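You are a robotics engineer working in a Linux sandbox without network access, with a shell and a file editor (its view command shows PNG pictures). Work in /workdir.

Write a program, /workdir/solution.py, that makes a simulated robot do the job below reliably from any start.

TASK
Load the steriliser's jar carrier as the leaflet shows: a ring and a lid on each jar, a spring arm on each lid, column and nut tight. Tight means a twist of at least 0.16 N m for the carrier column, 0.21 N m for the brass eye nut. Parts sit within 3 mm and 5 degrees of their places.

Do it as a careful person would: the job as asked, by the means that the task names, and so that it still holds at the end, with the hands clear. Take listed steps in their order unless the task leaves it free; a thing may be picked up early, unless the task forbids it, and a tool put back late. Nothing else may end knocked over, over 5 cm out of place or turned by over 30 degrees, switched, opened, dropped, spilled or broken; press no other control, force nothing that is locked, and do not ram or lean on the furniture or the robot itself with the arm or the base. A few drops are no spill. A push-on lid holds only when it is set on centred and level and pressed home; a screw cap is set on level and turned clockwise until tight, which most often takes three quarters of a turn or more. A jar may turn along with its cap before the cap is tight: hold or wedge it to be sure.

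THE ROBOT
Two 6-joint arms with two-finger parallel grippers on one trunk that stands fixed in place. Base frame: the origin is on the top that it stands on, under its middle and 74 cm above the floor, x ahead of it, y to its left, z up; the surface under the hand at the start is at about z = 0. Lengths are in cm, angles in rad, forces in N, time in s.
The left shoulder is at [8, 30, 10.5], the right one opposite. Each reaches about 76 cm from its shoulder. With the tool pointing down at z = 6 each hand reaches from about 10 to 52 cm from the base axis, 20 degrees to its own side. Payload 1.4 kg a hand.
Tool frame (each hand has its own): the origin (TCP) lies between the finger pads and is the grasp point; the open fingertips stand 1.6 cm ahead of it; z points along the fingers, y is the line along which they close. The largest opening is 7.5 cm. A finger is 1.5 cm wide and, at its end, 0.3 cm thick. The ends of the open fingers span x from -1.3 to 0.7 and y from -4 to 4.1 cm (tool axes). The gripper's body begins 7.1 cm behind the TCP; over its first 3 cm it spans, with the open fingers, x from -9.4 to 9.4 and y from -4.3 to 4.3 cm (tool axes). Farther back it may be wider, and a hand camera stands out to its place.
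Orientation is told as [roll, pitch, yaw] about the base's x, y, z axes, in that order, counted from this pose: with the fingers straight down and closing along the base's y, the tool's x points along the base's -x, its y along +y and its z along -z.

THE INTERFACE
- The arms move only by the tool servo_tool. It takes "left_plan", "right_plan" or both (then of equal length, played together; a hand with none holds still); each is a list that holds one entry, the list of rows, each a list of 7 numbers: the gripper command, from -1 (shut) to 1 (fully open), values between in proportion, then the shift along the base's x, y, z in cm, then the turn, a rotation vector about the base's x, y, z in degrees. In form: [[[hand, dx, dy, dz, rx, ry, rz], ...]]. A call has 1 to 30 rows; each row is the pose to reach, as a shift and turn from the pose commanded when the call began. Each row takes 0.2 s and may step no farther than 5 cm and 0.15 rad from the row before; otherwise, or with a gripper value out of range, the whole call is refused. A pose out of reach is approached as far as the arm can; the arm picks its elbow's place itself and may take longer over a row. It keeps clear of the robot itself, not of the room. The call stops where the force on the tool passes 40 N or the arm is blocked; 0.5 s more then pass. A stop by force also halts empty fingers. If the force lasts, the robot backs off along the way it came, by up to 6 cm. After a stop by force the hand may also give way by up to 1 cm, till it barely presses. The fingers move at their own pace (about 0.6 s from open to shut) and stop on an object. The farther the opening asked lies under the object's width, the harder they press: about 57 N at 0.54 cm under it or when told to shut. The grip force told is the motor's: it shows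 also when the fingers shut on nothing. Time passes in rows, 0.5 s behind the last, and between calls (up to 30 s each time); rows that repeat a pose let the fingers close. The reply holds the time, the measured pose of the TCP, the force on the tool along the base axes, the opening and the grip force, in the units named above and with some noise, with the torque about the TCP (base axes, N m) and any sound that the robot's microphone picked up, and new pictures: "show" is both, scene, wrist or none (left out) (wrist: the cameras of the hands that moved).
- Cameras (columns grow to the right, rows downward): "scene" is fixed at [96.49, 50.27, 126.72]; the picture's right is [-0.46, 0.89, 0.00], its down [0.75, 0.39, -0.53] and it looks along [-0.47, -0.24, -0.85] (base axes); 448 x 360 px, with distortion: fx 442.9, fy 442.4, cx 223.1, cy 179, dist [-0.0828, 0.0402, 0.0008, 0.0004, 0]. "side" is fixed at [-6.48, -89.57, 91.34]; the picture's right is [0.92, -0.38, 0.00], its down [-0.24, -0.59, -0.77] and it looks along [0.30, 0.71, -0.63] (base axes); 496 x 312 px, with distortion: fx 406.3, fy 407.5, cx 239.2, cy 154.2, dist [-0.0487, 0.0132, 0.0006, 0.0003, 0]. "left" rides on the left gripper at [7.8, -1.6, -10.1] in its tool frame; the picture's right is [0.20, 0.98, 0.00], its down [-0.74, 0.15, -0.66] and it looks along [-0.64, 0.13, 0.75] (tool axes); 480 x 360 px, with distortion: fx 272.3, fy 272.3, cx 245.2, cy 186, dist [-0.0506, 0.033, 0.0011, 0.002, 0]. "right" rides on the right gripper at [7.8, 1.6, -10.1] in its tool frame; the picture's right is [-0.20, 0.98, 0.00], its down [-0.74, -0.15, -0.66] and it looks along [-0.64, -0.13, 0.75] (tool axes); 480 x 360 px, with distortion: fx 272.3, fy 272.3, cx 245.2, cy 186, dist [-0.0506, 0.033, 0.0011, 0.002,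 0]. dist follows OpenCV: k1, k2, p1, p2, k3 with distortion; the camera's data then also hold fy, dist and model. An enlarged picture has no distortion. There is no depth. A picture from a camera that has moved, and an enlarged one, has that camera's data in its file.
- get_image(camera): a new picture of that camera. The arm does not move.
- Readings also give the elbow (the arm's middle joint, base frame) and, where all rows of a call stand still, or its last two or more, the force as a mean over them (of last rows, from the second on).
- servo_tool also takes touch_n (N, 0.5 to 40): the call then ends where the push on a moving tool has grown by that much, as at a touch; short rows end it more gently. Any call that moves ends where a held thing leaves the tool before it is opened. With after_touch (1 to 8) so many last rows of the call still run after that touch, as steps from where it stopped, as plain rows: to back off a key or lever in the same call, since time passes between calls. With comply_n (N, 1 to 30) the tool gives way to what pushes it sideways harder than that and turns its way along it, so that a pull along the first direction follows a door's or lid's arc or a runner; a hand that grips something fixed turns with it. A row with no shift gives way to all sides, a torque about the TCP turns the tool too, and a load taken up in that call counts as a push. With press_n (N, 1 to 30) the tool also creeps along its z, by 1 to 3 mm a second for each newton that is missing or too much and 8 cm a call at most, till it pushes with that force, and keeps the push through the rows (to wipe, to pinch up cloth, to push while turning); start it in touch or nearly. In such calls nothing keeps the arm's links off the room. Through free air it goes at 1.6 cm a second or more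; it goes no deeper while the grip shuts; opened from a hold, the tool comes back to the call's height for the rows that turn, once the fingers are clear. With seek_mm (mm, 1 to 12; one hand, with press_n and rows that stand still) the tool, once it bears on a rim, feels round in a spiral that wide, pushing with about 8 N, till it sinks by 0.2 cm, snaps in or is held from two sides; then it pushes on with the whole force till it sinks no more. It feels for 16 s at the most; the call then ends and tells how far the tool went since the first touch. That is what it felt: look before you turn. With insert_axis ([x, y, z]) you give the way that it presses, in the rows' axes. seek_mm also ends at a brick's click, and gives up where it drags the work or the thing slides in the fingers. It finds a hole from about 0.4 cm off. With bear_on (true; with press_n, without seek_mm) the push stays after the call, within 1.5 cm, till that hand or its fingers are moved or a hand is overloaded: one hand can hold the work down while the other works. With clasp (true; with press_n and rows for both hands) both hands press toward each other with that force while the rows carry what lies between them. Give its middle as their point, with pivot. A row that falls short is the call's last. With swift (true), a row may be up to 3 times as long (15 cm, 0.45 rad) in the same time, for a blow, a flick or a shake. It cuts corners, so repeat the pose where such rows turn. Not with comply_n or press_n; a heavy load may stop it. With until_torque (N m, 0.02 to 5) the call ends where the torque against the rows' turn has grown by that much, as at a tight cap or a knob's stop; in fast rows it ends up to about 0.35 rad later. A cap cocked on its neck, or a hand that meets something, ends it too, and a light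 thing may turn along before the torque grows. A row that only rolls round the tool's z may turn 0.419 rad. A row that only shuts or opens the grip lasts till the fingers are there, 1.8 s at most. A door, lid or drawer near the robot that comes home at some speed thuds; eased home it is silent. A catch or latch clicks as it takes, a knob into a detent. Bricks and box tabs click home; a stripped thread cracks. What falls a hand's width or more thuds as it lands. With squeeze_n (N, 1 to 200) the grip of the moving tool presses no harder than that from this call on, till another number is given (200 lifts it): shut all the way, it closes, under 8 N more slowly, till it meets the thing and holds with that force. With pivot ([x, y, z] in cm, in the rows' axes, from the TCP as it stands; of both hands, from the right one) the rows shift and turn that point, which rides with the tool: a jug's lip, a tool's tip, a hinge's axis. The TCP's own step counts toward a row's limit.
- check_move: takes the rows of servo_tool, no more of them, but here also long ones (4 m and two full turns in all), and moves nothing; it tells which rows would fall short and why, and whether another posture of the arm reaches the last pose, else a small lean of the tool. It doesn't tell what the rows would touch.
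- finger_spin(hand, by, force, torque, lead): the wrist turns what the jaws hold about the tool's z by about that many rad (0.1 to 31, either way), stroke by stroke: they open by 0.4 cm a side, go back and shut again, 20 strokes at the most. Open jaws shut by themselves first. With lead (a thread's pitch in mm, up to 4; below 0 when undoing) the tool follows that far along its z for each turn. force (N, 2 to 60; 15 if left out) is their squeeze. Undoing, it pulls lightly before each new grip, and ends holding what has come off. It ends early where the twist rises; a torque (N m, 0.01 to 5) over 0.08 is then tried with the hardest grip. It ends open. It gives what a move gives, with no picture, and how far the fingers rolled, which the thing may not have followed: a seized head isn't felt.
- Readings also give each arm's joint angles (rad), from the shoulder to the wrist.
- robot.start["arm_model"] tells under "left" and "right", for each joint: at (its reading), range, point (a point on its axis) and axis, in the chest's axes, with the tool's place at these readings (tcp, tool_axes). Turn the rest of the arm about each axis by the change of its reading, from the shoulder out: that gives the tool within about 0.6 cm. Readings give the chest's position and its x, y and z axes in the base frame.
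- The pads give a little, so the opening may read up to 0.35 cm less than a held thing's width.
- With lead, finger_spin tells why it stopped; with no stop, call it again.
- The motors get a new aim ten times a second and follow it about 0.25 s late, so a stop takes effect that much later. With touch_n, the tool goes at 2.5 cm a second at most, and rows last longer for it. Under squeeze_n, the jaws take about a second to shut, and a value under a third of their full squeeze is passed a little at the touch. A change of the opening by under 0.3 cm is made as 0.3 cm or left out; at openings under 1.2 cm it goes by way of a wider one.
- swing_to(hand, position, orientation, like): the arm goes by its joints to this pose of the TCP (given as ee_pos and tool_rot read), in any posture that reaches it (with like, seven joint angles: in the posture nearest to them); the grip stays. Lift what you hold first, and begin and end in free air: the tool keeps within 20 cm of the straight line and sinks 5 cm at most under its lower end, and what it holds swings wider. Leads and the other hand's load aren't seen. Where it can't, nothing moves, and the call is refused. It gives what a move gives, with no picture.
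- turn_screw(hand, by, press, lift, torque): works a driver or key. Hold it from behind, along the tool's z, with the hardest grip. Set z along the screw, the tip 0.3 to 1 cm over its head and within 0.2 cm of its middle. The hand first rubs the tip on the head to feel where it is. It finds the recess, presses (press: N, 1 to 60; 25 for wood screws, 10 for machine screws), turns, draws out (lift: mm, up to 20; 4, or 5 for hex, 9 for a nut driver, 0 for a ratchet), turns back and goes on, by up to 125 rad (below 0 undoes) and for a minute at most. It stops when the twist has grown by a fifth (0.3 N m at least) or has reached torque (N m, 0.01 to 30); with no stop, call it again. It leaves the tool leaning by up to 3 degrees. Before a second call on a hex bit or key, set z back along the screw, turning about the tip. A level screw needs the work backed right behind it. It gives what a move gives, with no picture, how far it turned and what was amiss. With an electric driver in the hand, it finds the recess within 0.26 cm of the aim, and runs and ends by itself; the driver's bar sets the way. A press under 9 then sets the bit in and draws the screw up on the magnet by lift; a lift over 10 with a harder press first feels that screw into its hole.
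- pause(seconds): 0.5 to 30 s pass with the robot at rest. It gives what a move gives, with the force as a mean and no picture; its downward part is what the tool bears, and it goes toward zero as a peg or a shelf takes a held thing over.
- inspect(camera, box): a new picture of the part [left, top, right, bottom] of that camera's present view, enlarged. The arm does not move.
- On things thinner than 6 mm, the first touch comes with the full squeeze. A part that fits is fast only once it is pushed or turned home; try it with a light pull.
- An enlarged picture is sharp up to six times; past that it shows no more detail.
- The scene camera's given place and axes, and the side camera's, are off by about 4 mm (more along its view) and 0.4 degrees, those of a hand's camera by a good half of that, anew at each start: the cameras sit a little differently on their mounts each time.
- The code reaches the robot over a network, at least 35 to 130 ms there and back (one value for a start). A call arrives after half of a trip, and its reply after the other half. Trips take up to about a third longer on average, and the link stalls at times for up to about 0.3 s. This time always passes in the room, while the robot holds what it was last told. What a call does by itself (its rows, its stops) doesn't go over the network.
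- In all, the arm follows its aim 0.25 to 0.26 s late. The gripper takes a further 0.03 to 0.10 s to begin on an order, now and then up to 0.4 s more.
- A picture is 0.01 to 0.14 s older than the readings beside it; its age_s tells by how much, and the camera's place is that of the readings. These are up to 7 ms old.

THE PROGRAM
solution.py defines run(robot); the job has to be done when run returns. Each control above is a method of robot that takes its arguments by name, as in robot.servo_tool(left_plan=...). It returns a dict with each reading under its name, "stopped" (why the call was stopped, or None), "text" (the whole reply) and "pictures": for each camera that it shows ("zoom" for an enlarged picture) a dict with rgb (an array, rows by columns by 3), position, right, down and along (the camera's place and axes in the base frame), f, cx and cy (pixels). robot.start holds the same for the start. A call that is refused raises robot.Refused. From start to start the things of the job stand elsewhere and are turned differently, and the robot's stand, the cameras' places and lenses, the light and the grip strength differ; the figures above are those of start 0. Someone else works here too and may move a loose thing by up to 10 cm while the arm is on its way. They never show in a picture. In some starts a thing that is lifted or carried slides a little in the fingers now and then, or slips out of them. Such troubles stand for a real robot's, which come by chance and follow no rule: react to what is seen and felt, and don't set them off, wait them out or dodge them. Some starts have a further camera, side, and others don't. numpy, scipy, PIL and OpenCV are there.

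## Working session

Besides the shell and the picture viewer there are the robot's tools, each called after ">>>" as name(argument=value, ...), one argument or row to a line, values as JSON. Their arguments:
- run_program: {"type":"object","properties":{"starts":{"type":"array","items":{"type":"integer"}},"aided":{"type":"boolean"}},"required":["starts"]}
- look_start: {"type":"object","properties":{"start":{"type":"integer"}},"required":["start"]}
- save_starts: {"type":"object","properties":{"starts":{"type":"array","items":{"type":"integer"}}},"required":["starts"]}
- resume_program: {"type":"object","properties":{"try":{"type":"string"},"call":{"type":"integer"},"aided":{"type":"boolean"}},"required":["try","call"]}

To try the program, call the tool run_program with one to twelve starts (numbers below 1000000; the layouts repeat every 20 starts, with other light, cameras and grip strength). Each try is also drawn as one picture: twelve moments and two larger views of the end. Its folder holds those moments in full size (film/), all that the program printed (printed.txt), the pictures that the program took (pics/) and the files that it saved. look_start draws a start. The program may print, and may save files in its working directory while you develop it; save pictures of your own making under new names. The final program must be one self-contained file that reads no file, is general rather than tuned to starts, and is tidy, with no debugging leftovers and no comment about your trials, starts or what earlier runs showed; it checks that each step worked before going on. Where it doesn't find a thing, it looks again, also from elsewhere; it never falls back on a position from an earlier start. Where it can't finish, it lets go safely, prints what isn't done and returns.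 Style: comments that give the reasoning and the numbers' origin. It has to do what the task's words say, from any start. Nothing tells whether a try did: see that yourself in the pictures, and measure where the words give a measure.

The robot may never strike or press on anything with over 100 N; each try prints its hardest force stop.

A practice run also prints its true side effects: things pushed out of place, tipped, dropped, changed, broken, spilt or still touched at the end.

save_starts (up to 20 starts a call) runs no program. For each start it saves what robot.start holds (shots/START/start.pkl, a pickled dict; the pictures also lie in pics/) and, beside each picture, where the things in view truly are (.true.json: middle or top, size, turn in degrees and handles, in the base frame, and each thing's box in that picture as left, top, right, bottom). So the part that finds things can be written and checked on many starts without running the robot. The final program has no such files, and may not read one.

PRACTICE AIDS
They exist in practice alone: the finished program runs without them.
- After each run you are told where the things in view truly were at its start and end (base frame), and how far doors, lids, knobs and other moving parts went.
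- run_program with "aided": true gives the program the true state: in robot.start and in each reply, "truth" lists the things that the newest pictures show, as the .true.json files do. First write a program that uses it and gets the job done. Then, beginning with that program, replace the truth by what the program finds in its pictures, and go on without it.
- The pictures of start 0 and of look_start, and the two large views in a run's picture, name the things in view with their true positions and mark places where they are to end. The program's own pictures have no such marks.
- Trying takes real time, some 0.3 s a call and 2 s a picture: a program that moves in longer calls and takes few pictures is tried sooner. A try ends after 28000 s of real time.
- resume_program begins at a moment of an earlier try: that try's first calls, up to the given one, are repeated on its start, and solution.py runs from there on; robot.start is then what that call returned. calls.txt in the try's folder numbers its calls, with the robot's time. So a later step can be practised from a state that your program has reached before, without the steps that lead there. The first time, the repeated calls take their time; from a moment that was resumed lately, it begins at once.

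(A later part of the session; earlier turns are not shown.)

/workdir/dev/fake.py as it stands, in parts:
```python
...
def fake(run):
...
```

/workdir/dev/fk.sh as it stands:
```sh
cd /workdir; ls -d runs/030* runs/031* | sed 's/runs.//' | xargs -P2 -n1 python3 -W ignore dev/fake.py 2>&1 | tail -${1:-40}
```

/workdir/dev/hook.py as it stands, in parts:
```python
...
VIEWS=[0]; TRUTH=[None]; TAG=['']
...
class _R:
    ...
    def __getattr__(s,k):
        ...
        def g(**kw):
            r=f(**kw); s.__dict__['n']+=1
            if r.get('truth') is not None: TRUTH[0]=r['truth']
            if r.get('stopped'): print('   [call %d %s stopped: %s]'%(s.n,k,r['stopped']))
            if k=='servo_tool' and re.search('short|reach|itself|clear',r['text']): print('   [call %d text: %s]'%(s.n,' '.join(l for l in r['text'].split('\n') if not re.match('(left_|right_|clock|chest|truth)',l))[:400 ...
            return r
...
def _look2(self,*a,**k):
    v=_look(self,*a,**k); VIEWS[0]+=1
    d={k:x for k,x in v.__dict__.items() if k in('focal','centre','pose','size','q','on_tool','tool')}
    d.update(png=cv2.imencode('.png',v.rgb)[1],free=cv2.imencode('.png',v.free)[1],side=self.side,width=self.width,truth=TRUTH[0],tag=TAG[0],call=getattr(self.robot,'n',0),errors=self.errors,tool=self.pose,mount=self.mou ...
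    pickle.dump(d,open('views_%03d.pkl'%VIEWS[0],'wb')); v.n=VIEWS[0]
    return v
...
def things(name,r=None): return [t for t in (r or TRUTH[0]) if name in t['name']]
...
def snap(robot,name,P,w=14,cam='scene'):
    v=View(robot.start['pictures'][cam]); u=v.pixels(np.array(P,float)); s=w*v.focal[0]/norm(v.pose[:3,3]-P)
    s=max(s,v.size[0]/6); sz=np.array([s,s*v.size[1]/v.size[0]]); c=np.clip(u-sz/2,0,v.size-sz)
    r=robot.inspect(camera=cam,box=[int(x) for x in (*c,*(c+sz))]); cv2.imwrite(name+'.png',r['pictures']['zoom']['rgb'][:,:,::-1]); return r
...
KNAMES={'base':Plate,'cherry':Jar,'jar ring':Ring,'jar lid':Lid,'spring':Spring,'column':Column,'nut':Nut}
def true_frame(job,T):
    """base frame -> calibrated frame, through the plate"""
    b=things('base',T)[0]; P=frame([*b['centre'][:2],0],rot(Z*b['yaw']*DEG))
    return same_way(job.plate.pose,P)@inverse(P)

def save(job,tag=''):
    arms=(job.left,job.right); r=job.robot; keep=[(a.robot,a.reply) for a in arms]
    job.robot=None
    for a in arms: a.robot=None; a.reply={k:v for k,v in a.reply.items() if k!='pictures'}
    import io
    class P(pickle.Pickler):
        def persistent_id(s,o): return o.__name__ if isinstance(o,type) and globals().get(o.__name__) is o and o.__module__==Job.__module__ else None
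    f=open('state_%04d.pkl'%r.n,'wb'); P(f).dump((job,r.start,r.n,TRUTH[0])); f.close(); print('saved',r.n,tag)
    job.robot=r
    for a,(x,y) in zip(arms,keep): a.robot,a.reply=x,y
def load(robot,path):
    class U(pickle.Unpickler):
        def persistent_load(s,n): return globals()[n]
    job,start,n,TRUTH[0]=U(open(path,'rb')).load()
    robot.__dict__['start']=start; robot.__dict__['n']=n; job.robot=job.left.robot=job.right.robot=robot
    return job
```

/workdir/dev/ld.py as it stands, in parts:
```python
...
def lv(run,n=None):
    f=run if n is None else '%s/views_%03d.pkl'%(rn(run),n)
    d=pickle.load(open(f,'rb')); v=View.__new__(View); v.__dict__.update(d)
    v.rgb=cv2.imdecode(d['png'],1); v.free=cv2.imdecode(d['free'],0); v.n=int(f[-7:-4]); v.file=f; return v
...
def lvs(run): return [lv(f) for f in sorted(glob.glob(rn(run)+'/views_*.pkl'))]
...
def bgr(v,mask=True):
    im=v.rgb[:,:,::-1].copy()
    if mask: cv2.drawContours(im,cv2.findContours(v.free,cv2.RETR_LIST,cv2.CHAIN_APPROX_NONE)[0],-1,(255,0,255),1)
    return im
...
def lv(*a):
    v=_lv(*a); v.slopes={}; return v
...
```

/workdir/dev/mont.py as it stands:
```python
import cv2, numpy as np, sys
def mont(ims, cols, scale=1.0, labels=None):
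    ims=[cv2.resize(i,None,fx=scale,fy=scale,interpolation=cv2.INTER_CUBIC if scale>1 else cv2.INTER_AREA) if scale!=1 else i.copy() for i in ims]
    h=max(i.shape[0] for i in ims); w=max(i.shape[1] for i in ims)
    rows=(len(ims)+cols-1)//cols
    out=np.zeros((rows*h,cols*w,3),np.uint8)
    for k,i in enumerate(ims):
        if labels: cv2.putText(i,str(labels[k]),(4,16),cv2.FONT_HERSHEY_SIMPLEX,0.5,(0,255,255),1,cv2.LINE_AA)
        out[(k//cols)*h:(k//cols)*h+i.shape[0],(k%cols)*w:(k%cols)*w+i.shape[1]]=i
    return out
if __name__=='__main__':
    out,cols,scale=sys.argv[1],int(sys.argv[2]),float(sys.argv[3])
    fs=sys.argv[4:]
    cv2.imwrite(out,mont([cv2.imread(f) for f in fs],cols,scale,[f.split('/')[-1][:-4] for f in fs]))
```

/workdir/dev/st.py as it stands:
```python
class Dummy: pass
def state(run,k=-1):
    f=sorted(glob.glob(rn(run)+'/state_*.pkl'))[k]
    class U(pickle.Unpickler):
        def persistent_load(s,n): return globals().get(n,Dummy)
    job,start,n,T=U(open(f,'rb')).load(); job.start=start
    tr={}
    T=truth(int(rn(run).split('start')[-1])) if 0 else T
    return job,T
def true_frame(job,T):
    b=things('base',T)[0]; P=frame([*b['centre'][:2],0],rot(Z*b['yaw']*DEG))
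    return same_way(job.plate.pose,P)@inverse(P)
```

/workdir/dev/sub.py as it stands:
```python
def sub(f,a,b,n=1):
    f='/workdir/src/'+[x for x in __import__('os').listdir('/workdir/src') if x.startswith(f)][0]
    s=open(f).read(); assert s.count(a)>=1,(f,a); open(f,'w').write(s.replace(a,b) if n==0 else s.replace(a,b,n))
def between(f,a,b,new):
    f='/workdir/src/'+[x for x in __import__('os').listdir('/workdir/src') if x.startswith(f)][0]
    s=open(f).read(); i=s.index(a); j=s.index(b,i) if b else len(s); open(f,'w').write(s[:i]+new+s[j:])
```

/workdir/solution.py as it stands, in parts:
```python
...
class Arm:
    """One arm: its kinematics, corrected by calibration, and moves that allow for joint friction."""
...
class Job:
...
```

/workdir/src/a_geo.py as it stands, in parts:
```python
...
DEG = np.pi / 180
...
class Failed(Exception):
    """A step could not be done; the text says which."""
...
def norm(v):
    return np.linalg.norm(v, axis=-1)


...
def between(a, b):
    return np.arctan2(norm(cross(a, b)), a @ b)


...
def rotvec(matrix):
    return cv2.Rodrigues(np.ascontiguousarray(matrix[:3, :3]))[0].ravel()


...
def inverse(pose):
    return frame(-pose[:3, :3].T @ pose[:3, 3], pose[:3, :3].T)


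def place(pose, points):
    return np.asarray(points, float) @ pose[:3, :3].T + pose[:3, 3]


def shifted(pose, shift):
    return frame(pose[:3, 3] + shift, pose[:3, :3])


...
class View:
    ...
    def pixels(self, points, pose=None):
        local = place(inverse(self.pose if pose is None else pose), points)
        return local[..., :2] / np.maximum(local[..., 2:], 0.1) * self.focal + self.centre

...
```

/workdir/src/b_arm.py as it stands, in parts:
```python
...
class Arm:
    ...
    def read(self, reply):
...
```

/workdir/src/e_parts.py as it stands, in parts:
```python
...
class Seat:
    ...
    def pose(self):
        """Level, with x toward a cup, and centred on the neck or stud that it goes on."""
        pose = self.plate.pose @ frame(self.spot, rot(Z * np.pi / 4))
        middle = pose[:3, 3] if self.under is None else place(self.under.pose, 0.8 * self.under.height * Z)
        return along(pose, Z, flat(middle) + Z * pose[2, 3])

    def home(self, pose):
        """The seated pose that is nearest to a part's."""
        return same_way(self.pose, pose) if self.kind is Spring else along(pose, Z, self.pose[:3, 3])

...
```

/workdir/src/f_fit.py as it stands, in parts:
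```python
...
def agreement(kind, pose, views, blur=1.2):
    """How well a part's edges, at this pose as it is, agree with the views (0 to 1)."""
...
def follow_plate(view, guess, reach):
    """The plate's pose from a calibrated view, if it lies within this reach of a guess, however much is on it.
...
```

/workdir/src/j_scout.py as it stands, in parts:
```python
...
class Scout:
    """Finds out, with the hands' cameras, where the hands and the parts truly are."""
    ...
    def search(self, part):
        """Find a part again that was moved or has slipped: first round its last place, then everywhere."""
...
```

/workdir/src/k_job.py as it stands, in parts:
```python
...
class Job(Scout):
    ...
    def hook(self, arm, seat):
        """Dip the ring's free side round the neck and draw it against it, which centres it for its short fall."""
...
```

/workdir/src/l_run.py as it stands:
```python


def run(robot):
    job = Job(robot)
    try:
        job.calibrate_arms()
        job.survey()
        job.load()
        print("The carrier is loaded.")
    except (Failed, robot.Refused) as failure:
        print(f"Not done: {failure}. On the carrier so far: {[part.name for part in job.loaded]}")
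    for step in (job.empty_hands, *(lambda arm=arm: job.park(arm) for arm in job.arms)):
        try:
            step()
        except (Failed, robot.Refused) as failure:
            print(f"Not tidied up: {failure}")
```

```bash
cd /workdir; cat > dev/trace.py <<'E'

LOGF=open('log.txt','a',buffering=1); JOB=[None]
def log(*a):
    r=JOB[0].robot if JOB[0] else None
    print('#%d v%d'%(r.n if r else 0,VIEWS[0]),*a,file=LOGF)
def traced(cls,name,before=None,after=None):
    f=getattr(cls,name)
    def g(s,*a,**k):
        x=before(s,*a,**k) if before else None
        try: r=f(s,*a,**k)
        except Failed as e:
            if not getattr(e,'logged',0): log('!!',name,type(e).__name__,e); e.logged=1
            raise
        if after: after(s,x,r,*a,**k)
        return r
    setattr(cls,name,g)
def near_truth(job,part):
    if not TRUTH[0] or not hasattr(job,'W'): return ''
    c=[t for t in TRUTH[0] if [k for n,k in KNAMES.items() if n in t['name']][0] is type(part)]
    if not c: return ''
    t=min(c,key=lambda t:norm(place(job.W,np.array(t['centre']))-part.middle))
    return 'err %s true tilt %s'%(part.middle-place(job.W,np.array(t['centre'])),t.get('tilt'))
SC=[0]; _fe=fit_edges
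def tilt(p): return between(p.axis,Z)/DEG
def obs_after(s,x,r,arm,part,*a):
    sc=agreement(type(part),part.pose,[LAST[0]])
    log('   see',part.name,'held' if part is arm.held else '',r,'%.2f'%sc,'moved',part.middle-x[0],'%.1fdeg'%(between(part.axis,x[1])/DEG),'tilt %.1f'%tilt(part),near_truth(s,part))
LAST=[None]; _l3=Arm.look
def _look3(s,*a,**k): LAST[0]=_l3(s,*a,**k); return LAST[0]
Arm.look=_look3
for n in('observe','observe_loaded'): traced(Scout,n,lambda s,arm,part,*a:(part.middle,part.axis),obs_after)
traced(Scout,'observe_plate',lambda s,a:s.plate.pose,lambda s,x,r,a:log('   plate',s.plate.pose[:3,3]-x[:3,3],'%.1fdeg'%(rotvec(s.plate.pose@inverse(x))[2]/DEG),'%.2f'%agreement(Plate,s.plate.pose,[LAST[0]])))
traced(Scout,'confirm',lambda s,p,v:p.middle,lambda s,x,r,p,v:log('  confirm',p.name,r,'%.2f'%agreement(type(p),p.pose,[LAST[0]]),p.middle,'moved %.1f'%norm(p.middle-x),'tilt %.1f'%tilt(p),near_truth(s,p)))
traced(Scout,'calibrate_arm',None,lambda s,x,r,a,*k:log('calibrated',a.side,r is not None and r[:3,3]))
traced(Scout,'search',lambda s,p:log('SEARCH',p.name,p.middle))
traced(Scout,'survey',lambda s:log('SURVEY'))
traced(Job,'take',lambda s,a,p,g:log(' take',a.side,p.name,p.middle,'lean %.0f'%(between(-g[:3,2],Z)/DEG),'tool z',(p.pose@g)[:3,2]),lambda s,x,r,a,p,g:log('  took',a.held is not None,'w',a.width,a.held and a.hold[:3,3]-inverse(g)[:3,3]))
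traced(Job,'set_down',lambda s,a,g:log(' set down',a.held.name))
traced(Job,'line_up',None,lambda s,x,r,a,seat:r or log('  line_up FAILED'))
for n in('lower','hook'): traced(Job,n,lambda s,a,seat:log(' put',seat.kind.name),lambda s,x,r,a,seat:log('  lowered',r,place(a.pose,a.hold[:3,3])-seat.pose[:3,3],a.force))
def chk(s,x,r,seat,p): log(' check',p.name,seat.part is p,'off',p.pose[:3,3]-seat.pose[:3,3],'%.1fdeg'%(norm(rotvec(p.pose@inverse(seat.home(p.pose))))/DEG))
traced(Job,'check',None,chk)
TZ=[]
_rd=Job.run_down
def rd(arm,tools):
    TZ.clear(); r=_rd(arm,tools); log('  stroke',len(tools),r,np.array(TZ),[(t['yaw'],t['centre'][2]) for t in TRUTH[0] or [] if re.search('base|column|nut|spring',t['name'])]); return r
Job.run_down=staticmethod(rd)
traced(Job,'tighten',lambda *a:TZ.clear(),lambda s,x,r,a,p:log('  tighten',r,np.array(TZ),a.force))
traced(Arm,'line',None,lambda s,x,r,*a,**k:TZ.append(s.torque[2]))
def edge_after(s,x,r,goal,point=np.zeros(3),*a,**k):
    if s.held: log('      edge',((place(s.pose,point)-place(goal,point))*10).round(1),'z %.2f'%place(s.pose,point)[2],s.force)
traced(Arm,'edge_to',None,edge_after)
_fill=Job.fill
def fill(s,seat):
    s.step=getattr(s,'step',0)+1; s.filled=getattr(s,'filled',[])
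    if s.step<=len(s.filled): return s.filled[s.step-1]
    if s.step>LAST_STEP[0]: raise Failed('dev stop')
    save(s); log('FILL',s.step,seat.kind.name,'t=%s'%s.left.reply.get('clock')); r=_fill(s,seat); s.filled.append(r); return r
Job.fill=fill; LAST_STEP=[99]
def make(robot):
    job=JOB[0]=_Job(robot); job.robot=robot; return job
_Job=Job
def cal_after(s,x,r):
    if TRUTH[0] and things('base'): s.W=true_frame(s,TRUTH[0])
traced(Scout,'calibrate_arms',None,cal_after)
_run=run; _init=Scout.__init__
def init(s,robot): _init(s,robot); s.robot=robot; JOB[0]=s
Scout.__init__=init
def final(robot):
    r=robot.get_image(camera='scene')
    if JOB[0].plate is not None: snap(robot,'end',JOB[0].plate.middle+4*Z,26)
def run(robot):
    robot=_R(robot); TRUTH[0]=robot.start.get('truth'); _run(robot); final(robot)
def resume(robot,path):
    job=JOB[0]=load(robot,path); job.step=0; return job
E
python3 - <<'E'
s=open('/workdir/dev/hook.py').read()
s=s.replace("print('   [call %d %s stopped: %s]'%(s.n,k,r['stopped']))","log('   [%s stopped: %s]'%(k,r['stopped']))").replace("print('   [call %d text: %s]'%(s.n,' '.join","log('   [call %d text: %s]'%(s.n,' '.join").replace("; print('saved',r.n,tag)","")
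s=s.replace("re.search('short|reach|itself|clear',r['text'])","re.search('short|reach|itself|clear|ound|thud|crack|click',r['text'])")
s=s.replace("'on_tool','tool')","'on_tool','tool','grey')")
open('/workdir/dev/hook.py','w').write(s)
E
cat > /tmp/d.py <<'E'
exec(open('/workdir/dev/ld.py').read()); exec(open('/workdir/dev/st.py').read())
import time
for run in ('024_start5','027_start5','028_start5','029_start5'):
    job,T=state(run); P=job.plate.pose; out=[]
    for v in lvs(run):
        if v.focal[0]<600 and norm(v.pixels(P[:3,3])-v.size/2)<130:
            for reach,g in((1.5,shifted(P,[.5,-.7,0])),(12,shifted(P,[6,-7,0]))):
                t=time.time(); p=follow_plate(v,g,reach); out.append('%d:%s'%(v.n,'None' if p is None else '%.2f/%.2f'%(norm(p[:3,3]-P[:3,3]),agreement(Plate,p,[v]))))
    print(run,*out,'%.1fs'%(time.time()-t))
E
python3 -W ignore /tmp/d.py
```

```text
024_start5 1:0.05/0.61 1:0.05/0.61 21:0.06/0.46 21:0.06/0.46 22:0.06/0.49 22:0.06/0.49 23:0.05/0.53 23:0.05/0.52 24:0.05/0.51 24:0.05/0.51 25:0.05/0.52 25:0.05/0.52 0.1s
027_start5 10:0.11/0.52 10:0.11/0.52 12:0.11/0.51 12:0.11/0.51 0.1s
028_start5 22:0.04/0.44 22:0.04/0.44 24:0.04/0.45 24:0.04/0.45 26:0.10/0.49 26:0.10/0.49 0.1s
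029_start5 4:0.14/0.28 4:0.14/0.28 5:0.13/0.29 5:0.13/0.29 7:0.04/0.38 7:0.04/0.38 8:0.00/0.37 8:0.00/0.37 9:0.01/0.37 9:0.01/0.37 0.1s
```

```bash
cd /workdir; bash dev/mk.sh dev/trace.py
```

```text
(no output)
```

>>> run_program(
  starts=[25,28,21,29],
  aided=true,
)

```text
start 25: the program ran to its end; ended at 1298 s after 729 calls; force stops 0; side effects: none; picture: runs/032_start25/film.png
truly, at the start (base frame, cm): round carrier base middle [27.5, 29.6, 1.0], turned -89.0 degrees; small cherry jar middle [1.1, 64.2, 3.5], turned -106.0 degrees; rubber jar ring middle [21.7, 12.7, 1.8], turned -91.0 degrees; glass jar lid middle [28.7, 1.3, 1.5], turned -180.0 degrees; small cherry jar middle [12.6, 62.6, 3.5], turned 12.0 degrees; rubber jar ring middle [21.5, 3.2, 1.8], turned -91.0 degrees; glass jar lid middle [34.2, -10.4, 1.5], turned 144.0 degrees; small cherry jar middle [30.8, 70.5, 4.3], turned -90.0 degrees; rubber jar ring middle [21.4, -6.3, 1.8], turned -91.0 degrees; glass jar lid middle [39.7, 12.4, 1.5], turned -91.0 degrees; small cherry jar middle [39.8, 70.5, 4.3], turned -90.0 degrees; rubber jar ring middle [30.7, 12.5, 1.8], turned -91.0 degrees; glass jar lid middle [45.3, -3.9, 1.2], turned 73.0 degrees; four-armed lid spring middle [33.6, 46.5, 1.5], turned 75.0 degrees; carrier column middle [12.8, 49.5, 1.4], turned 91.0 degrees; brass eye nut middle [38.2, -3.6, 2.2], turned 24.0 degrees
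truly, at the end (base frame, cm): round carrier base middle [27.7, 29.7, 1.0], turned -89.0 degrees; small cherry jar middle [32.2, 34.2, 4.3], turned -152.0 degrees; rubber jar ring middle [32.3, 25.2, 7.0], turned -104.0 degrees; glass jar lid middle [28.7, 1.3, 1.5], turned -180.0 degrees; small cherry jar middle [32.3, 25.2, 4.3], turned 62.0 degrees; rubber jar ring middle [23.3, 25.2, 7.0], turned 95.0 degrees; glass jar lid middle [34.2, -10.4, 1.5], turned 144.0 degrees; small cherry jar middle [23.3, 25.1, 4.3], turned -172.0 degrees; rubber jar ring middle [21.4, -6.3, 1.8], turned -91.0 degrees; glass jar lid middle [39.7, 12.4, 1.5], turned -91.0 degrees; small cherry jar middle [23.2, 34.2, 4.3], turned -153.0 degrees; rubber jar ring middle [32.3, 34.2, 7.0], turned 91.0 degrees; glass jar lid middle [45.3, -3.9, 1.2], turned 73.0 degrees; four-armed lid spring middle [33.6, 46.5, 1.5], turned 75.0 degrees; carrier column middle [27.7, 29.7, 6.1], turned 144.0 degrees; brass eye nut middle [38.5, -3.5, 2.2], turned 24.0 degrees
the column is not where it was
the jar is not where it was
the ring is not where it was
the carrier base is not where it was
the carrier base is not where it was
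Not done: the carrier base was not found again. On the carrier so far: ['column', 'jar', 'jar', 'jar', 'jar', 'ring', 'ring']

start 28: the program ran to its end; ended at 1767 s after 971 calls; force stops 0; side effects: none; picture: runs/032_start28/film.png
truly, at the start (base frame, cm): round carrier base middle [29.8, 23.0, 1.0], turned 8.0 degrees; small cherry jar middle [14.9, 69.0, 3.5], turned 68.0 degrees; rubber jar ring middle [26.8, 4.0, 1.8], turned -90.0 degrees; glass jar lid middle [35.3, -3.5, 1.5], turned 11.0 degrees; small cherry jar middle [23.8, 42.3, 4.3], turned -116.0 degrees; rubber jar ring middle [26.8, -5.5, 1.8], turned -90.0 degrees; glass jar lid middle [40.8, -18.7, 1.5], turned -172.0 degrees; small cherry jar middle [35.8, 65.5, 4.3], turned -90.0 degrees; rubber jar ring middle [26.8, -15.0, 1.8], turned -90.0 degrees; glass jar lid middle [47.4, 6.3, 1.5], turned -2.0 degrees; small cherry jar middle [47.3, 67.9, 4.3], turned 167.0 degrees; rubber jar ring middle [35.8, 4.0, 1.8], turned -90.0 degrees; glass jar lid middle [44.8, -5.5, 1.5], turned -90.0 degrees; four-armed lid spring middle [40.8, 46.1, 1.5], turned 70.0 degrees; carrier column middle [18.5, 53.8, 1.4], turned -135.0 degrees; brass eye nut middle [42.6, -11.9, 2.2], turned 155.0 degrees
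truly, at the end (base frame, cm): round carrier base middle [30.1, 23.7, 1.0], turned -12.0 degrees; small cherry jar middle [35.4, 27.2, 4.3], turned -65.0 degrees; rubber jar ring middle [33.7, 18.4, 7.0], turned 7.0 degrees; glass jar lid middle [35.3, -3.5, 1.5], turned 11.0 degrees; small cherry jar middle [33.7, 18.4, 4.3], turned -70.0 degrees; rubber jar ring middle [26.8, -5.5, 1.8], turned -90.0 degrees; glass jar lid middle [40.8, -18.7, 1.5], turned -173.0 degrees; small cherry jar middle [24.8, 20.2, 4.3], turned 134.0 degrees; rubber jar ring middle [26.8, -15.0, 1.8], turned -90.0 degrees; glass jar lid middle [47.4, 6.3, 1.5], turned -2.0 degrees; small cherry jar middle [26.7, 29.0, 4.3], turned 16.0 degrees; rubber jar ring middle [35.8, 4.0, 1.8], turned -90.0 degrees; glass jar lid middle [44.8, -5.5, 1.5], turned -90.0 degrees; four-armed lid spring middle [40.8, 46.1, 1.5], turned 70.0 degrees; carrier column middle [30.1, 23.7, 6.1], turned 153.0 degrees; brass eye nut middle [42.4, -11.8, 2.2], turned 155.0 degrees
the ring is not where it was
the ring is not where it was
the ring is not where it was
the ring is not where it was
the ring is not where it was
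the ring is not where it was
the ring is not where it was
the ring is not where it was
the ring is not where it was
the ring is not where it was
the ring is not where it was
the ring is not where it was
the ring is not where it was
the ring is not where it was
the ring is not where it was
Not done: the ring could not be put on. On the carrier so far: ['column', 'jar', 'jar', 'jar', 'jar']

start 21: the program ran to its end; ended at 926 s after 484 calls; force stops 0; side effects: none; picture: runs/032_start21/film.png
truly, at the start (base frame, cm): round carrier base middle [31.7, 24.0, 1.0], turned -72.0 degrees; small cherry jar middle [26.8, 65.5, 4.3], turned -90.0 degrees; rubber jar ring middle [27.1, 4.6, 1.8], turned -90.0 degrees; glass jar lid middle [36.0, -5.0, 1.5], turned -90.0 degrees; small cherry jar middle [18.3, 51.8, 3.5], turned -35.0 degrees; rubber jar ring middle [27.0, -4.9, 1.8], turned -90.0 degrees; glass jar lid middle [37.4, -16.6, 1.5], turned 30.0 degrees; small cherry jar middle [34.2, 57.1, 4.3], turned -74.0 degrees; rubber jar ring middle [27.0, -14.4, 1.8], turned -90.0 degrees; glass jar lid middle [46.4, 3.6, 1.5], turned -71.0 degrees; small cherry jar middle [51.2, 53.1, 3.9], turned 109.0 degrees; rubber jar ring middle [36.1, 4.5, 1.8], turned -90.0 degrees; glass jar lid middle [45.0, -5.0, 1.5], turned -90.0 degrees; four-armed lid spring middle [40.4, 40.0, 1.4], turned -93.0 degrees; carrier column middle [19.7, 41.8, 1.4], turned 169.0 degrees; brass eye nut middle [45.0, -18.6, 2.2], turned 40.0 degrees
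truly, at the end (base frame, cm): round carrier base middle [32.1, 24.2, 1.0], turned -79.0 degrees; small cherry jar middle [28.5, 19.0, 4.3], turned 8.0 degrees; rubber jar ring middle [37.3, 20.9, 7.5], turned -105.0 degrees; glass jar lid middle [36.0, -5.0, 1.5], turned -90.0 degrees; small cherry jar middle [37.5, 20.7, 4.3], turned 139.0 degrees; rubber jar ring middle [27.0, -4.9, 1.8], turned -90.0 degrees; glass jar lid middle [37.4, -16.6, 1.5], turned 31.0 degrees; small cherry jar middle [35.7, 29.4, 4.3], turned -78.0 degrees; rubber jar ring middle [27.0, -14.4, 1.8], turned -90.0 degrees; glass jar lid middle [46.4, 3.6, 1.5], turned -71.0 degrees; small cherry jar middle [26.9, 27.8, 4.3], turned 22.0 degrees; rubber jar ring middle [36.1, 4.5, 1.8], turned -90.0 degrees; glass jar lid middle [45.0, -5.0, 1.5], turned -90.0 degrees; four-armed lid spring middle [40.4, 40.0, 1.4], turned -93.0 degrees; carrier column middle [32.1, 24.2, 6.1], turned 4.0 degrees; brass eye nut middle [44.8, -18.7, 2.2], turned 40.0 degrees
no hand can get a ring to its place
no hand can get a ring to its place
no hand can get a ring to its place
Not done: no hand can get a ring to its place. On the carrier so far: ['column', 'jar', 'jar', 'jar', 'jar']

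start 29: the program ran to its end; ended at 936 s after 511 calls; force stops 0; side effects: none; picture: runs/032_start29/film.png
truly, at the start (base frame, cm): round carrier base middle [28.1, 14.2, 1.0], turned 167.0 degrees; small cherry jar middle [24.9, 55.8, 4.3], turned 4.0 degrees; rubber jar ring middle [27.9, -6.0, 1.8], turned -91.0 degrees; glass jar lid middle [36.6, -15.7, 1.5], turned -91.0 degrees; small cherry jar middle [17.3, 33.1, 3.5], turned 140.0 degrees; rubber jar ring middle [27.6, -15.5, 1.8], turned -91.0 degrees; glass jar lid middle [38.9, -23.6, 1.5], turned 13.0 degrees; small cherry jar middle [35.8, 55.5, 4.3], turned -90.0 degrees; rubber jar ring middle [27.4, -25.0, 1.8], turned -91.0 degrees; glass jar lid middle [45.9, -6.4, 1.5], turned -91.0 degrees; small cherry jar middle [44.8, 55.5, 4.3], turned -90.0 degrees; rubber jar ring middle [36.9, -6.2, 1.8], turned -91.0 degrees; glass jar lid middle [44.2, -15.4, 1.5], turned 99.0 degrees; four-armed lid spring middle [40.3, 40.0, 2.5], turned -45.0 degrees; carrier column middle [25.2, 40.7, 2.0], turned 109.0 degrees; brass eye nut middle [45.3, -33.6, 1.4], turned 98.0 degrees
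truly, at the end (base frame, cm): round carrier base middle [28.2, 14.4, 1.0], turned 166.0 degrees; small cherry jar middle [33.6, 17.7, 4.3], turned 121.0 degrees; rubber jar ring middle [31.6, 9.4, 7.5], turned 1.0 degrees; glass jar lid middle [36.6, -15.7, 1.5], turned -91.0 degrees; small cherry jar middle [31.6, 8.9, 4.3], turned 72.0 degrees; rubber jar ring middle [27.6, -15.5, 1.8], turned -91.0 degrees; glass jar lid middle [38.9, -23.6, 1.5], turned 13.0 degrees; small cherry jar middle [22.7, 11.0, 4.3], turned 128.0 degrees; rubber jar ring middle [27.4, -25.0, 1.8], turned -91.0 degrees; glass jar lid middle [45.9, -6.4, 1.5], turned -91.0 degrees; small cherry jar middle [24.9, 19.8, 4.3], turned 163.0 degrees; rubber jar ring middle [36.9, -6.2, 1.8], turned -91.0 degrees; glass jar lid middle [44.1, -15.4, 1.5], turned 99.0 degrees; four-armed lid spring middle [40.3, 40.0, 2.5], turned -45.0 degrees; carrier column middle [28.2, 14.4, 6.1], turned -106.0 degrees; brass eye nut middle [45.3, -33.6, 1.4], turned 98.0 degrees
no hand can get a ring to its place
no hand can get a ring to its place
no hand can get a ring to its place
Not done: no hand can get a ring to its place. On the carrier so far: ['column', 'jar', 'jar', 'jar', 'jar']
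```

```bash
cd /workdir; grep -v "      edge" runs/032_start25/log.txt | cut -c1-170 | sed 's/  */ /g' | head -120
```

```text
#26 v13 calibrated left [28.69 29.04 0. ]
#45 v21 calibrated right [28.69 29.04 0. ]
#49 v22 SURVEY
#97 v43 confirm jar True 0.46 [41.76 70.12 4.03] moved 0.5 tilt 2.8 err [ 0.29 0.32 -0.27] true tilt 0
#99 v44 confirm jar True 0.56 [32.7 69.93 4.19] moved 0.4 tilt 0.4 err [ 0.23 0.03 -0.11] true tilt 0
#102 v45 confirm jar True 0.22 [ 2.64 63.87 3.44] moved 0.2 tilt 4.4 err [-0.06 -0.08 -0.06] true tilt 0
#104 v46 confirm jar True 0.41 [14.12 62.19 3.51] moved 0.2 tilt 1.4 err [-0.05 -0.02 0.01] true tilt 0
#106 v47 confirm column True 0.69 [14.3 49.18 1.23] moved 0.2 tilt 90.3 err [ 0.08 0.07 -0.17] true tilt 90
#108 v48 confirm spring True 0.51 [34.86 45.9 1.49] moved 0.1 tilt 0.8 err [-0.13 0.04 -0.01] true tilt 0
#110 v49 confirm ring True 0.85 [22.76 12.17 1.51] moved 0.2 tilt 3.5 err [ 0.07 -0.04 -0.29] true tilt 0
#112 v50 confirm ring True 0.88 [31.75 11.9 1.82] moved 0.6 tilt 0.6 err [ 0.06 -0.01 0.02] true tilt 0
#114 v51 confirm lid True 0.30 [40.73 11.66 1.7 ] moved 0.2 tilt 2.9 err [ 0.04 -0.03 0.2 ] true tilt 0
#116 v52 confirm ring True 0.87 [22.51 2.62 1.88] moved 0.3 tilt 0.6 err [ 0.12 -0.09 0.08] true tilt 0
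#118 v53 confirm lid True 0.11 [29.94 0.61 1.7 ] moved 0.3 tilt 6.6 err [ 0.38 -0.12 0.2 ] true tilt 0
#122 v54 confirm eye nut True 0.46 [38.73 -4.84 3.11] moved 1.4 tilt 85.8 err [-0.27 -0.56 0.91] true tilt 90
#124 v55 confirm lid True 0.30 [45.94 -5.29 1.76] moved 0.4 tilt 12.6 err [-0.16 -0.62 0.56] true tilt 12
#126 v56 confirm ring True 0.85 [22.42 -7.07 2.16] moved 0.5 tilt 2.8 err [ 0.24 -0.28 0.36] true tilt 0
#128 v57 confirm lid True 0.29 [ 35. -11.39 1.9 ] moved 1.4 tilt 4.4 err [ 0.07 -0.36 0.4 ] true tilt 0
#128 v57 FILL 1 column t=248.3
#128 v57 take left column [14.3 49.18 1.23] lean 60 tool z [-0. 0.51 -0.86]
#132 v58 see column True 0.64 moved [-0.05 -0.03 0.15] 0.6deg tilt 89.7 err [ 0.03 0.04 -0.02] true tilt 90
#134 v59 see column True 0.62 moved [-0.07 0.06 0.05] 0.5deg tilt 90.1 err [-0.04 0.1 0.03] true tilt 90
#141 v60 see column held True 0.61 moved [ 0. -0.02 0.02] 0.2deg tilt 91.0 err [-0.03 0.02 0.03] true tilt 91
#141 v60 took True w 2.48 [-0.01 -0.02 0.03]
#141 v60 set down column
#144 v61 see column held True 0.57 moved [ 0.02 -0.09 -0.09] 0.7deg tilt 0.9 err [-0.2 0.09 -0.04] true tilt 0
#151 v62 see column False 0.08 moved [0. 0. 0.] 0.0deg tilt 0.0 err [-5.5 -3.34 4. ] true tilt 92
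#151 v62 !! set_down Lost the column is not where it was
#151 v62 SEARCH column [23. 52. 6.1]
#165 v68 confirm column True 0.53 [28.63 55.23 1.87] moved 0.3 tilt 93.3 err [ 0.13 -0.12 -0.23] true tilt 92
#165 v68 take left column [28.63 55.23 1.87] lean 105 tool z [ 0.14 0.15 -0.98]
#168 v69 see column True 0.73 moved [-0.06 0.28 0.28] 1.7deg tilt 91.6 err [0.08 0.16 0.05] true tilt 92
#171 v70 see column True 0.71 moved [-0.04 -0.04 0.06] 0.1deg tilt 91.7 err [0.04 0.12 0.11] true tilt 92
#178 v71 see column held True 0.60 moved [ 0.12 -0.11 -0.02] 0.7deg tilt 92.0 err [0.08 0.06 0.13] true tilt 93
#178 v71 took True w 2.81 [-0.06 -0.1 -0.22]
#178 v71 set down column
#180 v72 see column held True 0.66 moved [ 0.09 -0.08 0.04] 0.1deg tilt 89.2 err [-0.06 0.06 0.17] true tilt 89
#187 v73 see column True 0.67 moved [-0.17 -0.09 0.13] 2.3deg tilt 92.4 err [-0.18 0.09 0.27] true tilt 92
#187 v73 take left column [25.76 59.36 2.37] lean 60 tool z [-0.38 0.38 -0.84]
#190 v74 see column True 0.77 moved [ 0.04 -0.01 -0.23] 1.2deg tilt 93.5 err [-0.14 0.08 0.05] true tilt 92
#193 v75 see column True 0.79 moved [ 0.1 -0.04 0.09] 1.9deg tilt 91.7 err [-0.04 0.03 0.14] true tilt 92
#200 v76 see column held True 0.79 moved [-0.03 0.02 0.01] 0.3deg tilt 91.8 err [-0.08 0.09 0.19] true tilt 92
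#200 v76 took True w 2.81 [-0.12 -0.03 0.23]
#200 v76 set down column
#203 v77 see column held True 0.80 moved [ 0.05 0. -0.09] 0.7deg tilt 0.5 err [ 0.02 0.05 -0.05] true tilt 1
#210 v78 see column True 0.76 moved [ 0.09 0.01 -0.06] 1.2deg tilt 1.2 err [-0.06 0.14 -0.06] true tilt 0
#210 v78 take left column [26.09 59.51 6.04] lean 10 tool z [ 0.07 0.14 -0.99]
#213 v79 see column True 0.55 moved [ 0.05 -0.04 0.18] 1.4deg tilt 0.4 err [-0.01 0.1 0.12] true tilt 0
#216 v80 see column True 0.56 moved [-0.01 0. 0.02] 0.3deg tilt 0.6 err [-0.02 0.1 0.14] true tilt 0
#223 v81 see column held True 0.55 moved [ 0.07 0. -0. ] 0.4deg tilt 0.6 err [-0.02 0.11 0.15] true tilt 1
#223 v81 took True w 2.48 [ 0.05 -0.04 0.17]
#223 v81 put column
#226 v82 plate [0.09 0.02 0.01] -0.1deg 0.53
#227 v83 see column held True 0.56 moved [-0.02 -0.06 0.03] 0.3deg tilt 0.6 err [ 0.02 0.03 -0.03] true tilt 1
#233 v83 lowered True [-0.12 0.01 0.31] [-0.7 0.5 2. ]
#237 v84 plate [ 0.05 -0.06 -0.02] -0.1deg 0.58
#238 v85 see column True 0.55 moved [ 0.05 -0.06 0.29] 0.2deg tilt 0.2 err [ 0.14 -0.03 -0.1 ] true tilt 0
#238 v85 check column True off [0.01 0.01 0. ] 0.0deg
#241 v86 plate [-0.04 0.01 0.02] 0.0deg 0.57
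#253 v86 stroke 18 False [0.03 0.02 0.02 0.07 0.02 0.08 0.05 0.05 0.08] [(-89.0, 1.0), (75.0, 1.5), (-24.0, 6.4), (24.0, 2.2)]
#258 v87 plate [0.02 0.06 0.01] 0.2deg 0.53
#270 v87 stroke 18 False [ 0.03 0.04 0.06 0.03 0.01 0.06 0.06 0. -0.03] [(-89.0, 1.0), (75.0, 1.5), (157.0, 6.4), (24.0, 2.2)]
#275 v88 plate [ 0.02 -0.04 -0. ] -0.1deg 0.52
#287 v88 stroke 18 False [0.01 0.02 0.04 0.03 0.04 0.03 0.08 0.01 0.07] [(-89.0, 1.0), (75.0, 1.5), (-15.0, 6.3), (24.0, 2.2)]
#292 v89 plate [ 0.01 0.03 -0.01] 0.0deg 0.54
#306 v89 stroke 18 False [ 0.07 0.04 -0.01 0.03 0.07 0.03 0.01 0.03 0.02] [(-89.0, 1.0), (75.0, 1.5), (171.0, 6.3), (24.0, 2.2)]
#311 v90 plate [ 0.03 -0.01 -0.04] -0.2deg 0.53
#323 v90 stroke 18 False [0.02 0.05 0.02 0.04 0.03 0. 0.09 0.04 0.05] [(-89.0, 1.0), (75.0, 1.5), (0.0, 6.2), (24.0, 2.2)]
#328 v91 plate [0.09 0.14 0.05] 0.1deg 0.54
#339 v91 stroke 18 False [0.04 0.05 0.03 0.02 0.03 0.05 0.03 0.05 0.03] [(-89.0, 1.0), (75.0, 1.5), (-167.0, 6.1), (24.0, 2.2)]
#344 v92 plate [-0.02 -0.01 0.01] -0.1deg 0.54
#349 v92 stroke 18 True [ 0.01 -0.03 0.22] [(-89.0, 1.0), (75.0, 1.5), (148.0, 6.1), (24.0, 2.2)]
#353 v93 plate [ 0.01 -0.01 -0. ] 0.0deg 0.53
#364 v93 tighten True [0.22 0.22 0.25 0.21 0.28 0.25 0.26] [ 0.7 -1.2 9.9]
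#367 v93 FILL 2 jar t=712.4
#367 v93 take left jar [14.12 62.19 3.51] lean 0 tool z [ 0.02 -0.02 -1. ]
#370 v94 see jar True 0.48 moved [-0.02 0.03 0.11] 1.8deg tilt 0.4 err [-0.07 0.01 0.12] true tilt 0
#373 v95 see jar True 0.46 moved [0.08 0.06 0.02] 0.5deg tilt 0.9 err [0.01 0.07 0.14] true tilt 0
#380 v96 see jar held True 0.43 moved [-0. -0.01 0.02] 0.6deg tilt 1.4 err [0.01 0.14 0.21] true tilt 1
#380 v96 took True w 5.33 [0.01 0.04 0.23]
#380 v96 put jar
#385 v97 plate [ 0.03 -0.12 -0.04] -0.3deg 0.50
#386 v98 see jar held True 0.37 moved [-0.04 0.14 -0.21] 1.3deg tilt 0.6 err [0.09 0.06 0.07] true tilt 1
#392 v98 lowered True [-0.01 0.04 0.07] [-0.5 0. 1.7]
#396 v99 plate [-0.03 0.02 -0.01] 0.2deg 0.52
#397 v100 see jar True 0.39 moved [-0.07 0.15 -0.1 ] 8.2deg tilt 8.2 err [ 0.1 0.05 -0.09] true tilt 0
#397 v100 check jar False off [ 0.12 0.58 -0.05] 8.2deg
#397 v100 take left jar [33.44 24.63 4.21] lean 0 tool z [ 0.05 0.13 -0.99]
#400 v101 see jar True 0.42 moved [0.05 0. 0.03] 1.0deg tilt 8.6 err [ 0.15 0.05 -0.06] true tilt 0
#402 v102 see jar True 0.41 moved [0.03 0.06 0.02] 0.4deg tilt 8.5 err [ 0.18 0.11 -0.04] true tilt 0
#408 v103 see jar held True 0.42 moved [-0.07 0.02 -1.72] 11.1deg tilt 11.7 err [-0. 0.08 0.02] true tilt 0
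#408 v103 took True w 5.29 [-0.36 -0.77 1.67]
#408 v103 put jar
#411 v104 plate [0.04 0.06 0.01] 0.0deg 0.51
#412 v105 see jar held True 0.40 moved [ 0.14 -0.01 -0.11] 12.4deg tilt 11.9 err [ 0.1 0. -0.04] true tilt 11
#415 v106 plate [-0.01 -0.05 -0.01] -0.1deg 0.48
#416 v107 see jar held True 0.43 moved [ 0.01 -0.02 -0.07] 0.5deg tilt 0.4 err [ 0.14 -0.05 -0.14] true tilt 1
#422 v107 lowered True [-0.11 0.01 -0.13] [ 0.5 0.3 -1.2]
#426 v108 plate [-0.01 0.02 0.01] 0.2deg 0.55
#427 v109 see jar True 0.47 moved [-0.01 -0.18 -0.51] 7.0deg tilt 7.0 err [ 0.17 -0.24 -0.51] true tilt 0
#427 v109 check jar False off [ 0.1 -0.62 -0.49] 7.0deg
#427 v109 take left jar [33.51 24.34 3.79] lean 0 tool z [ 0.03 -0.12 -0.99]
#430 v110 see jar True 0.42 moved [-0.06 0.25 0.38] 11.1deg tilt 6.7 err [ 0.11 0.01 -0.13] true tilt 0
#433 v111 see jar True 0.42 moved [-0.11 -0.03 0.03] 0.9deg tilt 7.5 err [-0. -0.02 -0.1 ] true tilt 0
#440 v112 see jar held True 0.50 moved [ 0.09 -0.07 -0.11] 7.5deg tilt 0.6 err [ 0.04 0.05 -0.24] true tilt 0
#440 v112 took True w 5.31 [-0.36 0.03 0.19]
#440 v112 put jar
#443 v113 plate [-0.08 0.07 0.07] 0.0deg 0.55
#444 v114 see jar held True 0.47 moved [0. 0. 0.02] 0.5deg tilt 0.9 err [ 0.07 0.1 -0.15] true tilt 1
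#450 v114 lowered True [ 0.07 0.1 -0.2 ] [ 0. -0.2 1.1]
#454 v115 plate [ 0.02 -0.04 -0. ] -0.1deg 0.59
#455 v116 see jar True 0.46 moved [ 0.08 -0. -0.28] 2.3deg tilt 2.3 err [ 0.1 0.04 -0.24] true tilt 0
#455 v116 check jar True off [ 0.16 -0.07 0. ] 0.0deg
#455 v116 FILL 3 jar t=844.9
#455 v116 take left jar [ 2.64 63.87 3.44] lean 0 tool z [ 0. 0.08 -1. ]
#459 v117 see jar True 0.48 moved [-0.05 0.26 0.19] 2.9deg tilt 1.7 err [-0.11 0.18 0.13] true tilt 0
#462 v118 see jar True 0.47 moved [ 0.03 -0.03 -0.01] 0.3deg tilt 1.5 err [-0.08 0.15 0.12] true tilt 0
#467 v119 see jar held True 0.44 moved [-0.01 -0.03 0.07] 0.8deg tilt 0.8 err [-0.11 0.03 0.22] true tilt 1
#467 v119 took True w 5.31 [-0.08 0.08 -0.03]
#467 v119 put jar
```

```bash
cd /workdir; cat > dev/lg.sh <<'E'
# lg.sh run from-pattern n [edge]
f=$(ls -d /workdir/runs/$1*|tail -1)/log.txt
if [ -n "$4" ]; then cat $f; else grep -v "      edge" $f; fi | sed -n "/$2/,\$p" | head -${3:-40} | sed 's/  */ /g; s/\[ /[/g; s/ \]/]/g; s/true tilt/tt/; s/0\.\([0-9]\)/.\1/g' | cut -c1-190
E
bash dev/lg.sh 032_start25 "FILL 6" 62; echo; bash dev/lg.sh 032_start25 "set down column" 6 e; echo;  bash dev/lg.sh 032_start21 "FILL 6" 26 e
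```

```text
#595 v154 FILL 6 ring t=1068.6
#595 v154 take left ring [22.76 12.17 1.51] lean 0 tool z [.05 .03 -1.]
#598 v155 see ring True .86 moved [.1 -.07 .19] 3.1deg tilt .4 err [.17 -.11 -.1] tt 0
#601 v156 see ring True .86 moved [.04 .01 .02] .3deg tilt .5 err [.21 -.1 -.08] tt 0
#606 v157 see ring held True .86 moved [-0. .01 .01] .6deg tilt 1.4 err [.1 -.04 -.01] tt 1
#606 v157 took True w .65 [-.06 0. -.02]
#606 v157 put ring
#609 v158 plate [.07 -.11 -.04] -.2deg .45
#610 v159 see ring held True .77 moved [-.01 -.03 -0.] .7deg tilt 14.6 err [.03 -.06 .02] tt 15
#611 v160 see jar None .28 moved [-.02 .01 0.] .0deg tilt .2 err [.2 -.14 -0.] tt 0
#616 v160 lowered True [-.06 .09 .97] [-1.3 -1.1 -.8]
#620 v161 plate [-0. -.01 0.] .1deg .45
#621 v162 see ring True .68 moved [-.09 .07 -.02] 1.0deg tilt 1.0 err [.1 -.07 -.08] tt 0
#621 v162 check ring True off [-.09 .08 0.] .0deg
#621 v162 FILL 7 ring t=1107.9
#621 v162 take left ring [31.75 11.9 1.82] lean 0 tool z [-.01 -.01 -1.]
#624 v163 see ring True .87 moved [.14 -.02 -.05] .4deg tilt .3 err [.19 -.03 -.03] tt 0
#627 v164 see ring True .87 moved [-.02 -.06 -.01] .2deg tilt .4 err [.17 -.09 -.04] tt 0
#632 v165 see ring held True .88 moved [-.02 -.04 -.03] .2deg tilt .4 err [.13 -.09 -.04] tt 0
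#632 v165 took True w .57 [-.07 -.03 -0.]
#632 v165 put ring
#636 v166 plate [-.07 .13 .09] .2deg .46
#637 v167 see ring held True .79 moved [-.05 -.14 0.] .3deg tilt 14.2 err [-.09 .06 -.01] tt 14
#638 v168 see jar None .37 moved [-0. -.09 -0.] .0deg tilt .1 err [.05 .03 .07] tt 0
#643 v168 lowered True [.01 -.04 .94] [-.2 -.1 -.1]
#647 v169 plate [-.02 -.07 .03] -.2deg .47
#648 v170 see ring True .79 moved [.05 -.06 -.07] .8deg tilt .8 err [-.11 -.03 -.05] tt 0
#648 v170 check ring True off [.08 .11 0.] .0deg
#648 v170 FILL 8 ring t=1151.2
#648 v170 take left ring [22.51 2.62 1.88] lean 0 tool z [-.01 -.01 -1.]
#652 v171 see ring True .86 moved [.01 -.1 -.11] .3deg tilt 1.0 err [.13 -.19 -.03] tt 0
#654 v172 see ring True .86 moved [-.05 -.03 0.] .2deg tilt .8 err [.09 -.22 -.03] tt 0
#661 v173 see ring held True .81 moved [.17 -.06 .03] 2.8deg tilt 2.9 err [.05 -.1 -.04] tt 3
#661 v173 took True w .55 [-.03 .09 .03]
#661 v173 put ring
#662 v173 [servo_tool stopped: stopped in row 12 (left hand): the held thing left the tool; the commanded pose is now the measured one]
#662 v173 !! line_up Lost the ring is not where it was
#662 v173 SEARCH ring [25.56 2.53 11.95]
#675 v179 confirm ring True .82 [27.14 18.43 .89] moved .1 tilt 1.0 err [.07 -.03 -.11] tt 0
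#675 v179 take left ring [27.14 18.43 .89] lean 0 tool z [-.01 .01 -1.]
#679 v180 see ring True .77 moved [.04 -.02 .06] 2.2deg tilt 1.5 err [.11 -.05 -.05] tt 0
#681 v181 see ring True .70 moved [.01 .03 -.02] .6deg tilt 1.0 err [.12 -.02 -.07] tt 0
#687 v182 see ring held True .74 moved [.04 -.03 -.02] .3deg tilt 1.1 err [.09 -.12 -.03] tt 0
#687 v182 took True w .65 [-.05 .04 .01]
#687 v182 put ring
#691 v183 plate [.03 -.06 .13] -.0deg .39
#692 v184 see ring held True .81 moved [-.02 -.07 -.01] 1.1deg tilt 14.2 err [.01 .05 -.08] tt 15
#693 v185 see jar None .34 moved [-.03 -.03 -.01] .0deg tilt .8 err [.17 .19 .01] tt 0
#698 v185 lowered True [-.09 -.04 .8] [.5 .3 .2]
#702 v186 !! observe_plate Lost the carrier base is not where it was
#702 v186 SEARCH carrier base [28.91 29.03 1.21]
#707 v188 !! observe_plate Lost the carrier base is not where it was
#707 v188 SEARCH carrier base [28.62 28.79 1.49]
#726 v196 !! search Failed the carrier base was not found again

#141 v60 set down column
#144 v61 see column held True .57 moved [.02 -.09 -.09] .7deg tilt .9 err [-.2 .09 -.04] tt 0
#146 v61 edge [1. -1.1 5.7] z 7.45 [-.2 -2. 2.1]
#151 v62 see column False .08 moved [0. 0. 0.] .0deg tilt .0 err [-5.5 -3.34 4.] tt 92
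#151 v62 !! set_down Lost the column is not where it was
#151 v62 SEARCH column [23. 52. 6.1]

#448 v114 FILL 6 ring t=868.0
#448 v114 take left ring [28.08 4.52 1.57] lean 0 tool z [.03 .01 -1.]
#451 v115 see ring True .88 moved [-.05 -.01 .21] 1.6deg tilt .6 err [-.06 -.05 -.02] tt 0
#453 v116 see ring True .87 moved [-.06 -.08 -.01] .2deg tilt .6 err [-.12 -.13 -.04] tt 0
#460 v117 see ring held True .86 moved [.04 .07 .11] 6.2deg tilt 6.3 err [-.1 -.11 -.06] tt 5
#460 v117 took True w .74 [-.01 .05 .1]
#460 v117 put ring
#463 v118 plate [.04 -.03 -.04] -.1deg .49
#464 v119 see ring held True .76 moved [-.02 -.02 0.] .4deg tilt 14.5 err [0. -.03 -.06] tt 15
#465 v120 see jar None .23 moved [-.01 -.03 0.] .0deg tilt .2 err [.08 .3 -0.] tt 0
#466 v120 edge [.4 -.2 .3] z 7.95 [1.8 -1. -.1]
#467 v120 edge [-.5 .5 -.8] z 7.44 [.7 -.6 0.]
#468 v120 edge [-.7 -0. -.5] z 7.18 [2. -1.1 .9]
#469 v120 edge [-.8 .4 1.5] z 7.22 [.9 .3 -.6]
#470 v120 edge [-.7 0. -.5] z 6.98 [0. -2.1 -.8]
#470 v120 lowered True [.06 -.03 .73] [0. -2.1 -.8]
#474 v121 plate [.01 -.03 0.] -.0deg .52
#475 v122 see ring True .80 moved [-.02 -.1 .59] 12.1deg tilt 12.1 err [.08 0. .03] tt 13
#475 v122 check ring False off [-.01 -.09 .58] 12.1deg
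#475 v122 take left ring [38.27 2.93 7.53] lean 20 tool z [.34 .08 -.94]
#478 v123 see ring True .80 moved [-.07 .03 -.03] 1.3deg tilt 13.1 err [.01 .03 -0.] tt 13
#478 v123 took False w 2.03 None
#478 v123 take left ring [38.2 2.95 7.5] lean 30 tool z [.52 .08 -.85]
#481 v124 see ring True .77 moved [.05 .05 -.02] .1deg tilt 13.1 err [.06 .08 -.02] tt 13
#481 v124 took False w 2.03 None
```

```bash
cd /workdir; cat > dev/vw.py <<'E'
exec(open('/workdir/dev/ld.py').read())
# vw.py cols scale run:n,n,n ...
ims=[];L=[]
for a in sys.argv[3:]:
    run,ns=a.split(':')
    for n in ns.split(','): ims.append(bgr(lv(run,int(n)))); L.append(run[-2:]+':'+n)
cv2.imwrite('/workdir/v/a.png',mont(ims,int(sys.argv[1]),float(sys.argv[2]),L))
E
python3 dev/vw.py 4 0.8 032_start25:61,62,100,109,186,187,188 032_start21:122; sed -n 143,152p runs/032_start25/calls.txt | cut -c1-250
```

```text
143 297.5 s servo_tool
144 297.6 s inspect
145 299.7 s servo_tool
146 301.0 s servo_tool
147 303.6 s servo_tool
148 305.0 s servo_tool
149 306.3 s servo_tool
150 308.9 s servo_tool
151 309.0 s inspect
152 310.0 s servo_tool
```

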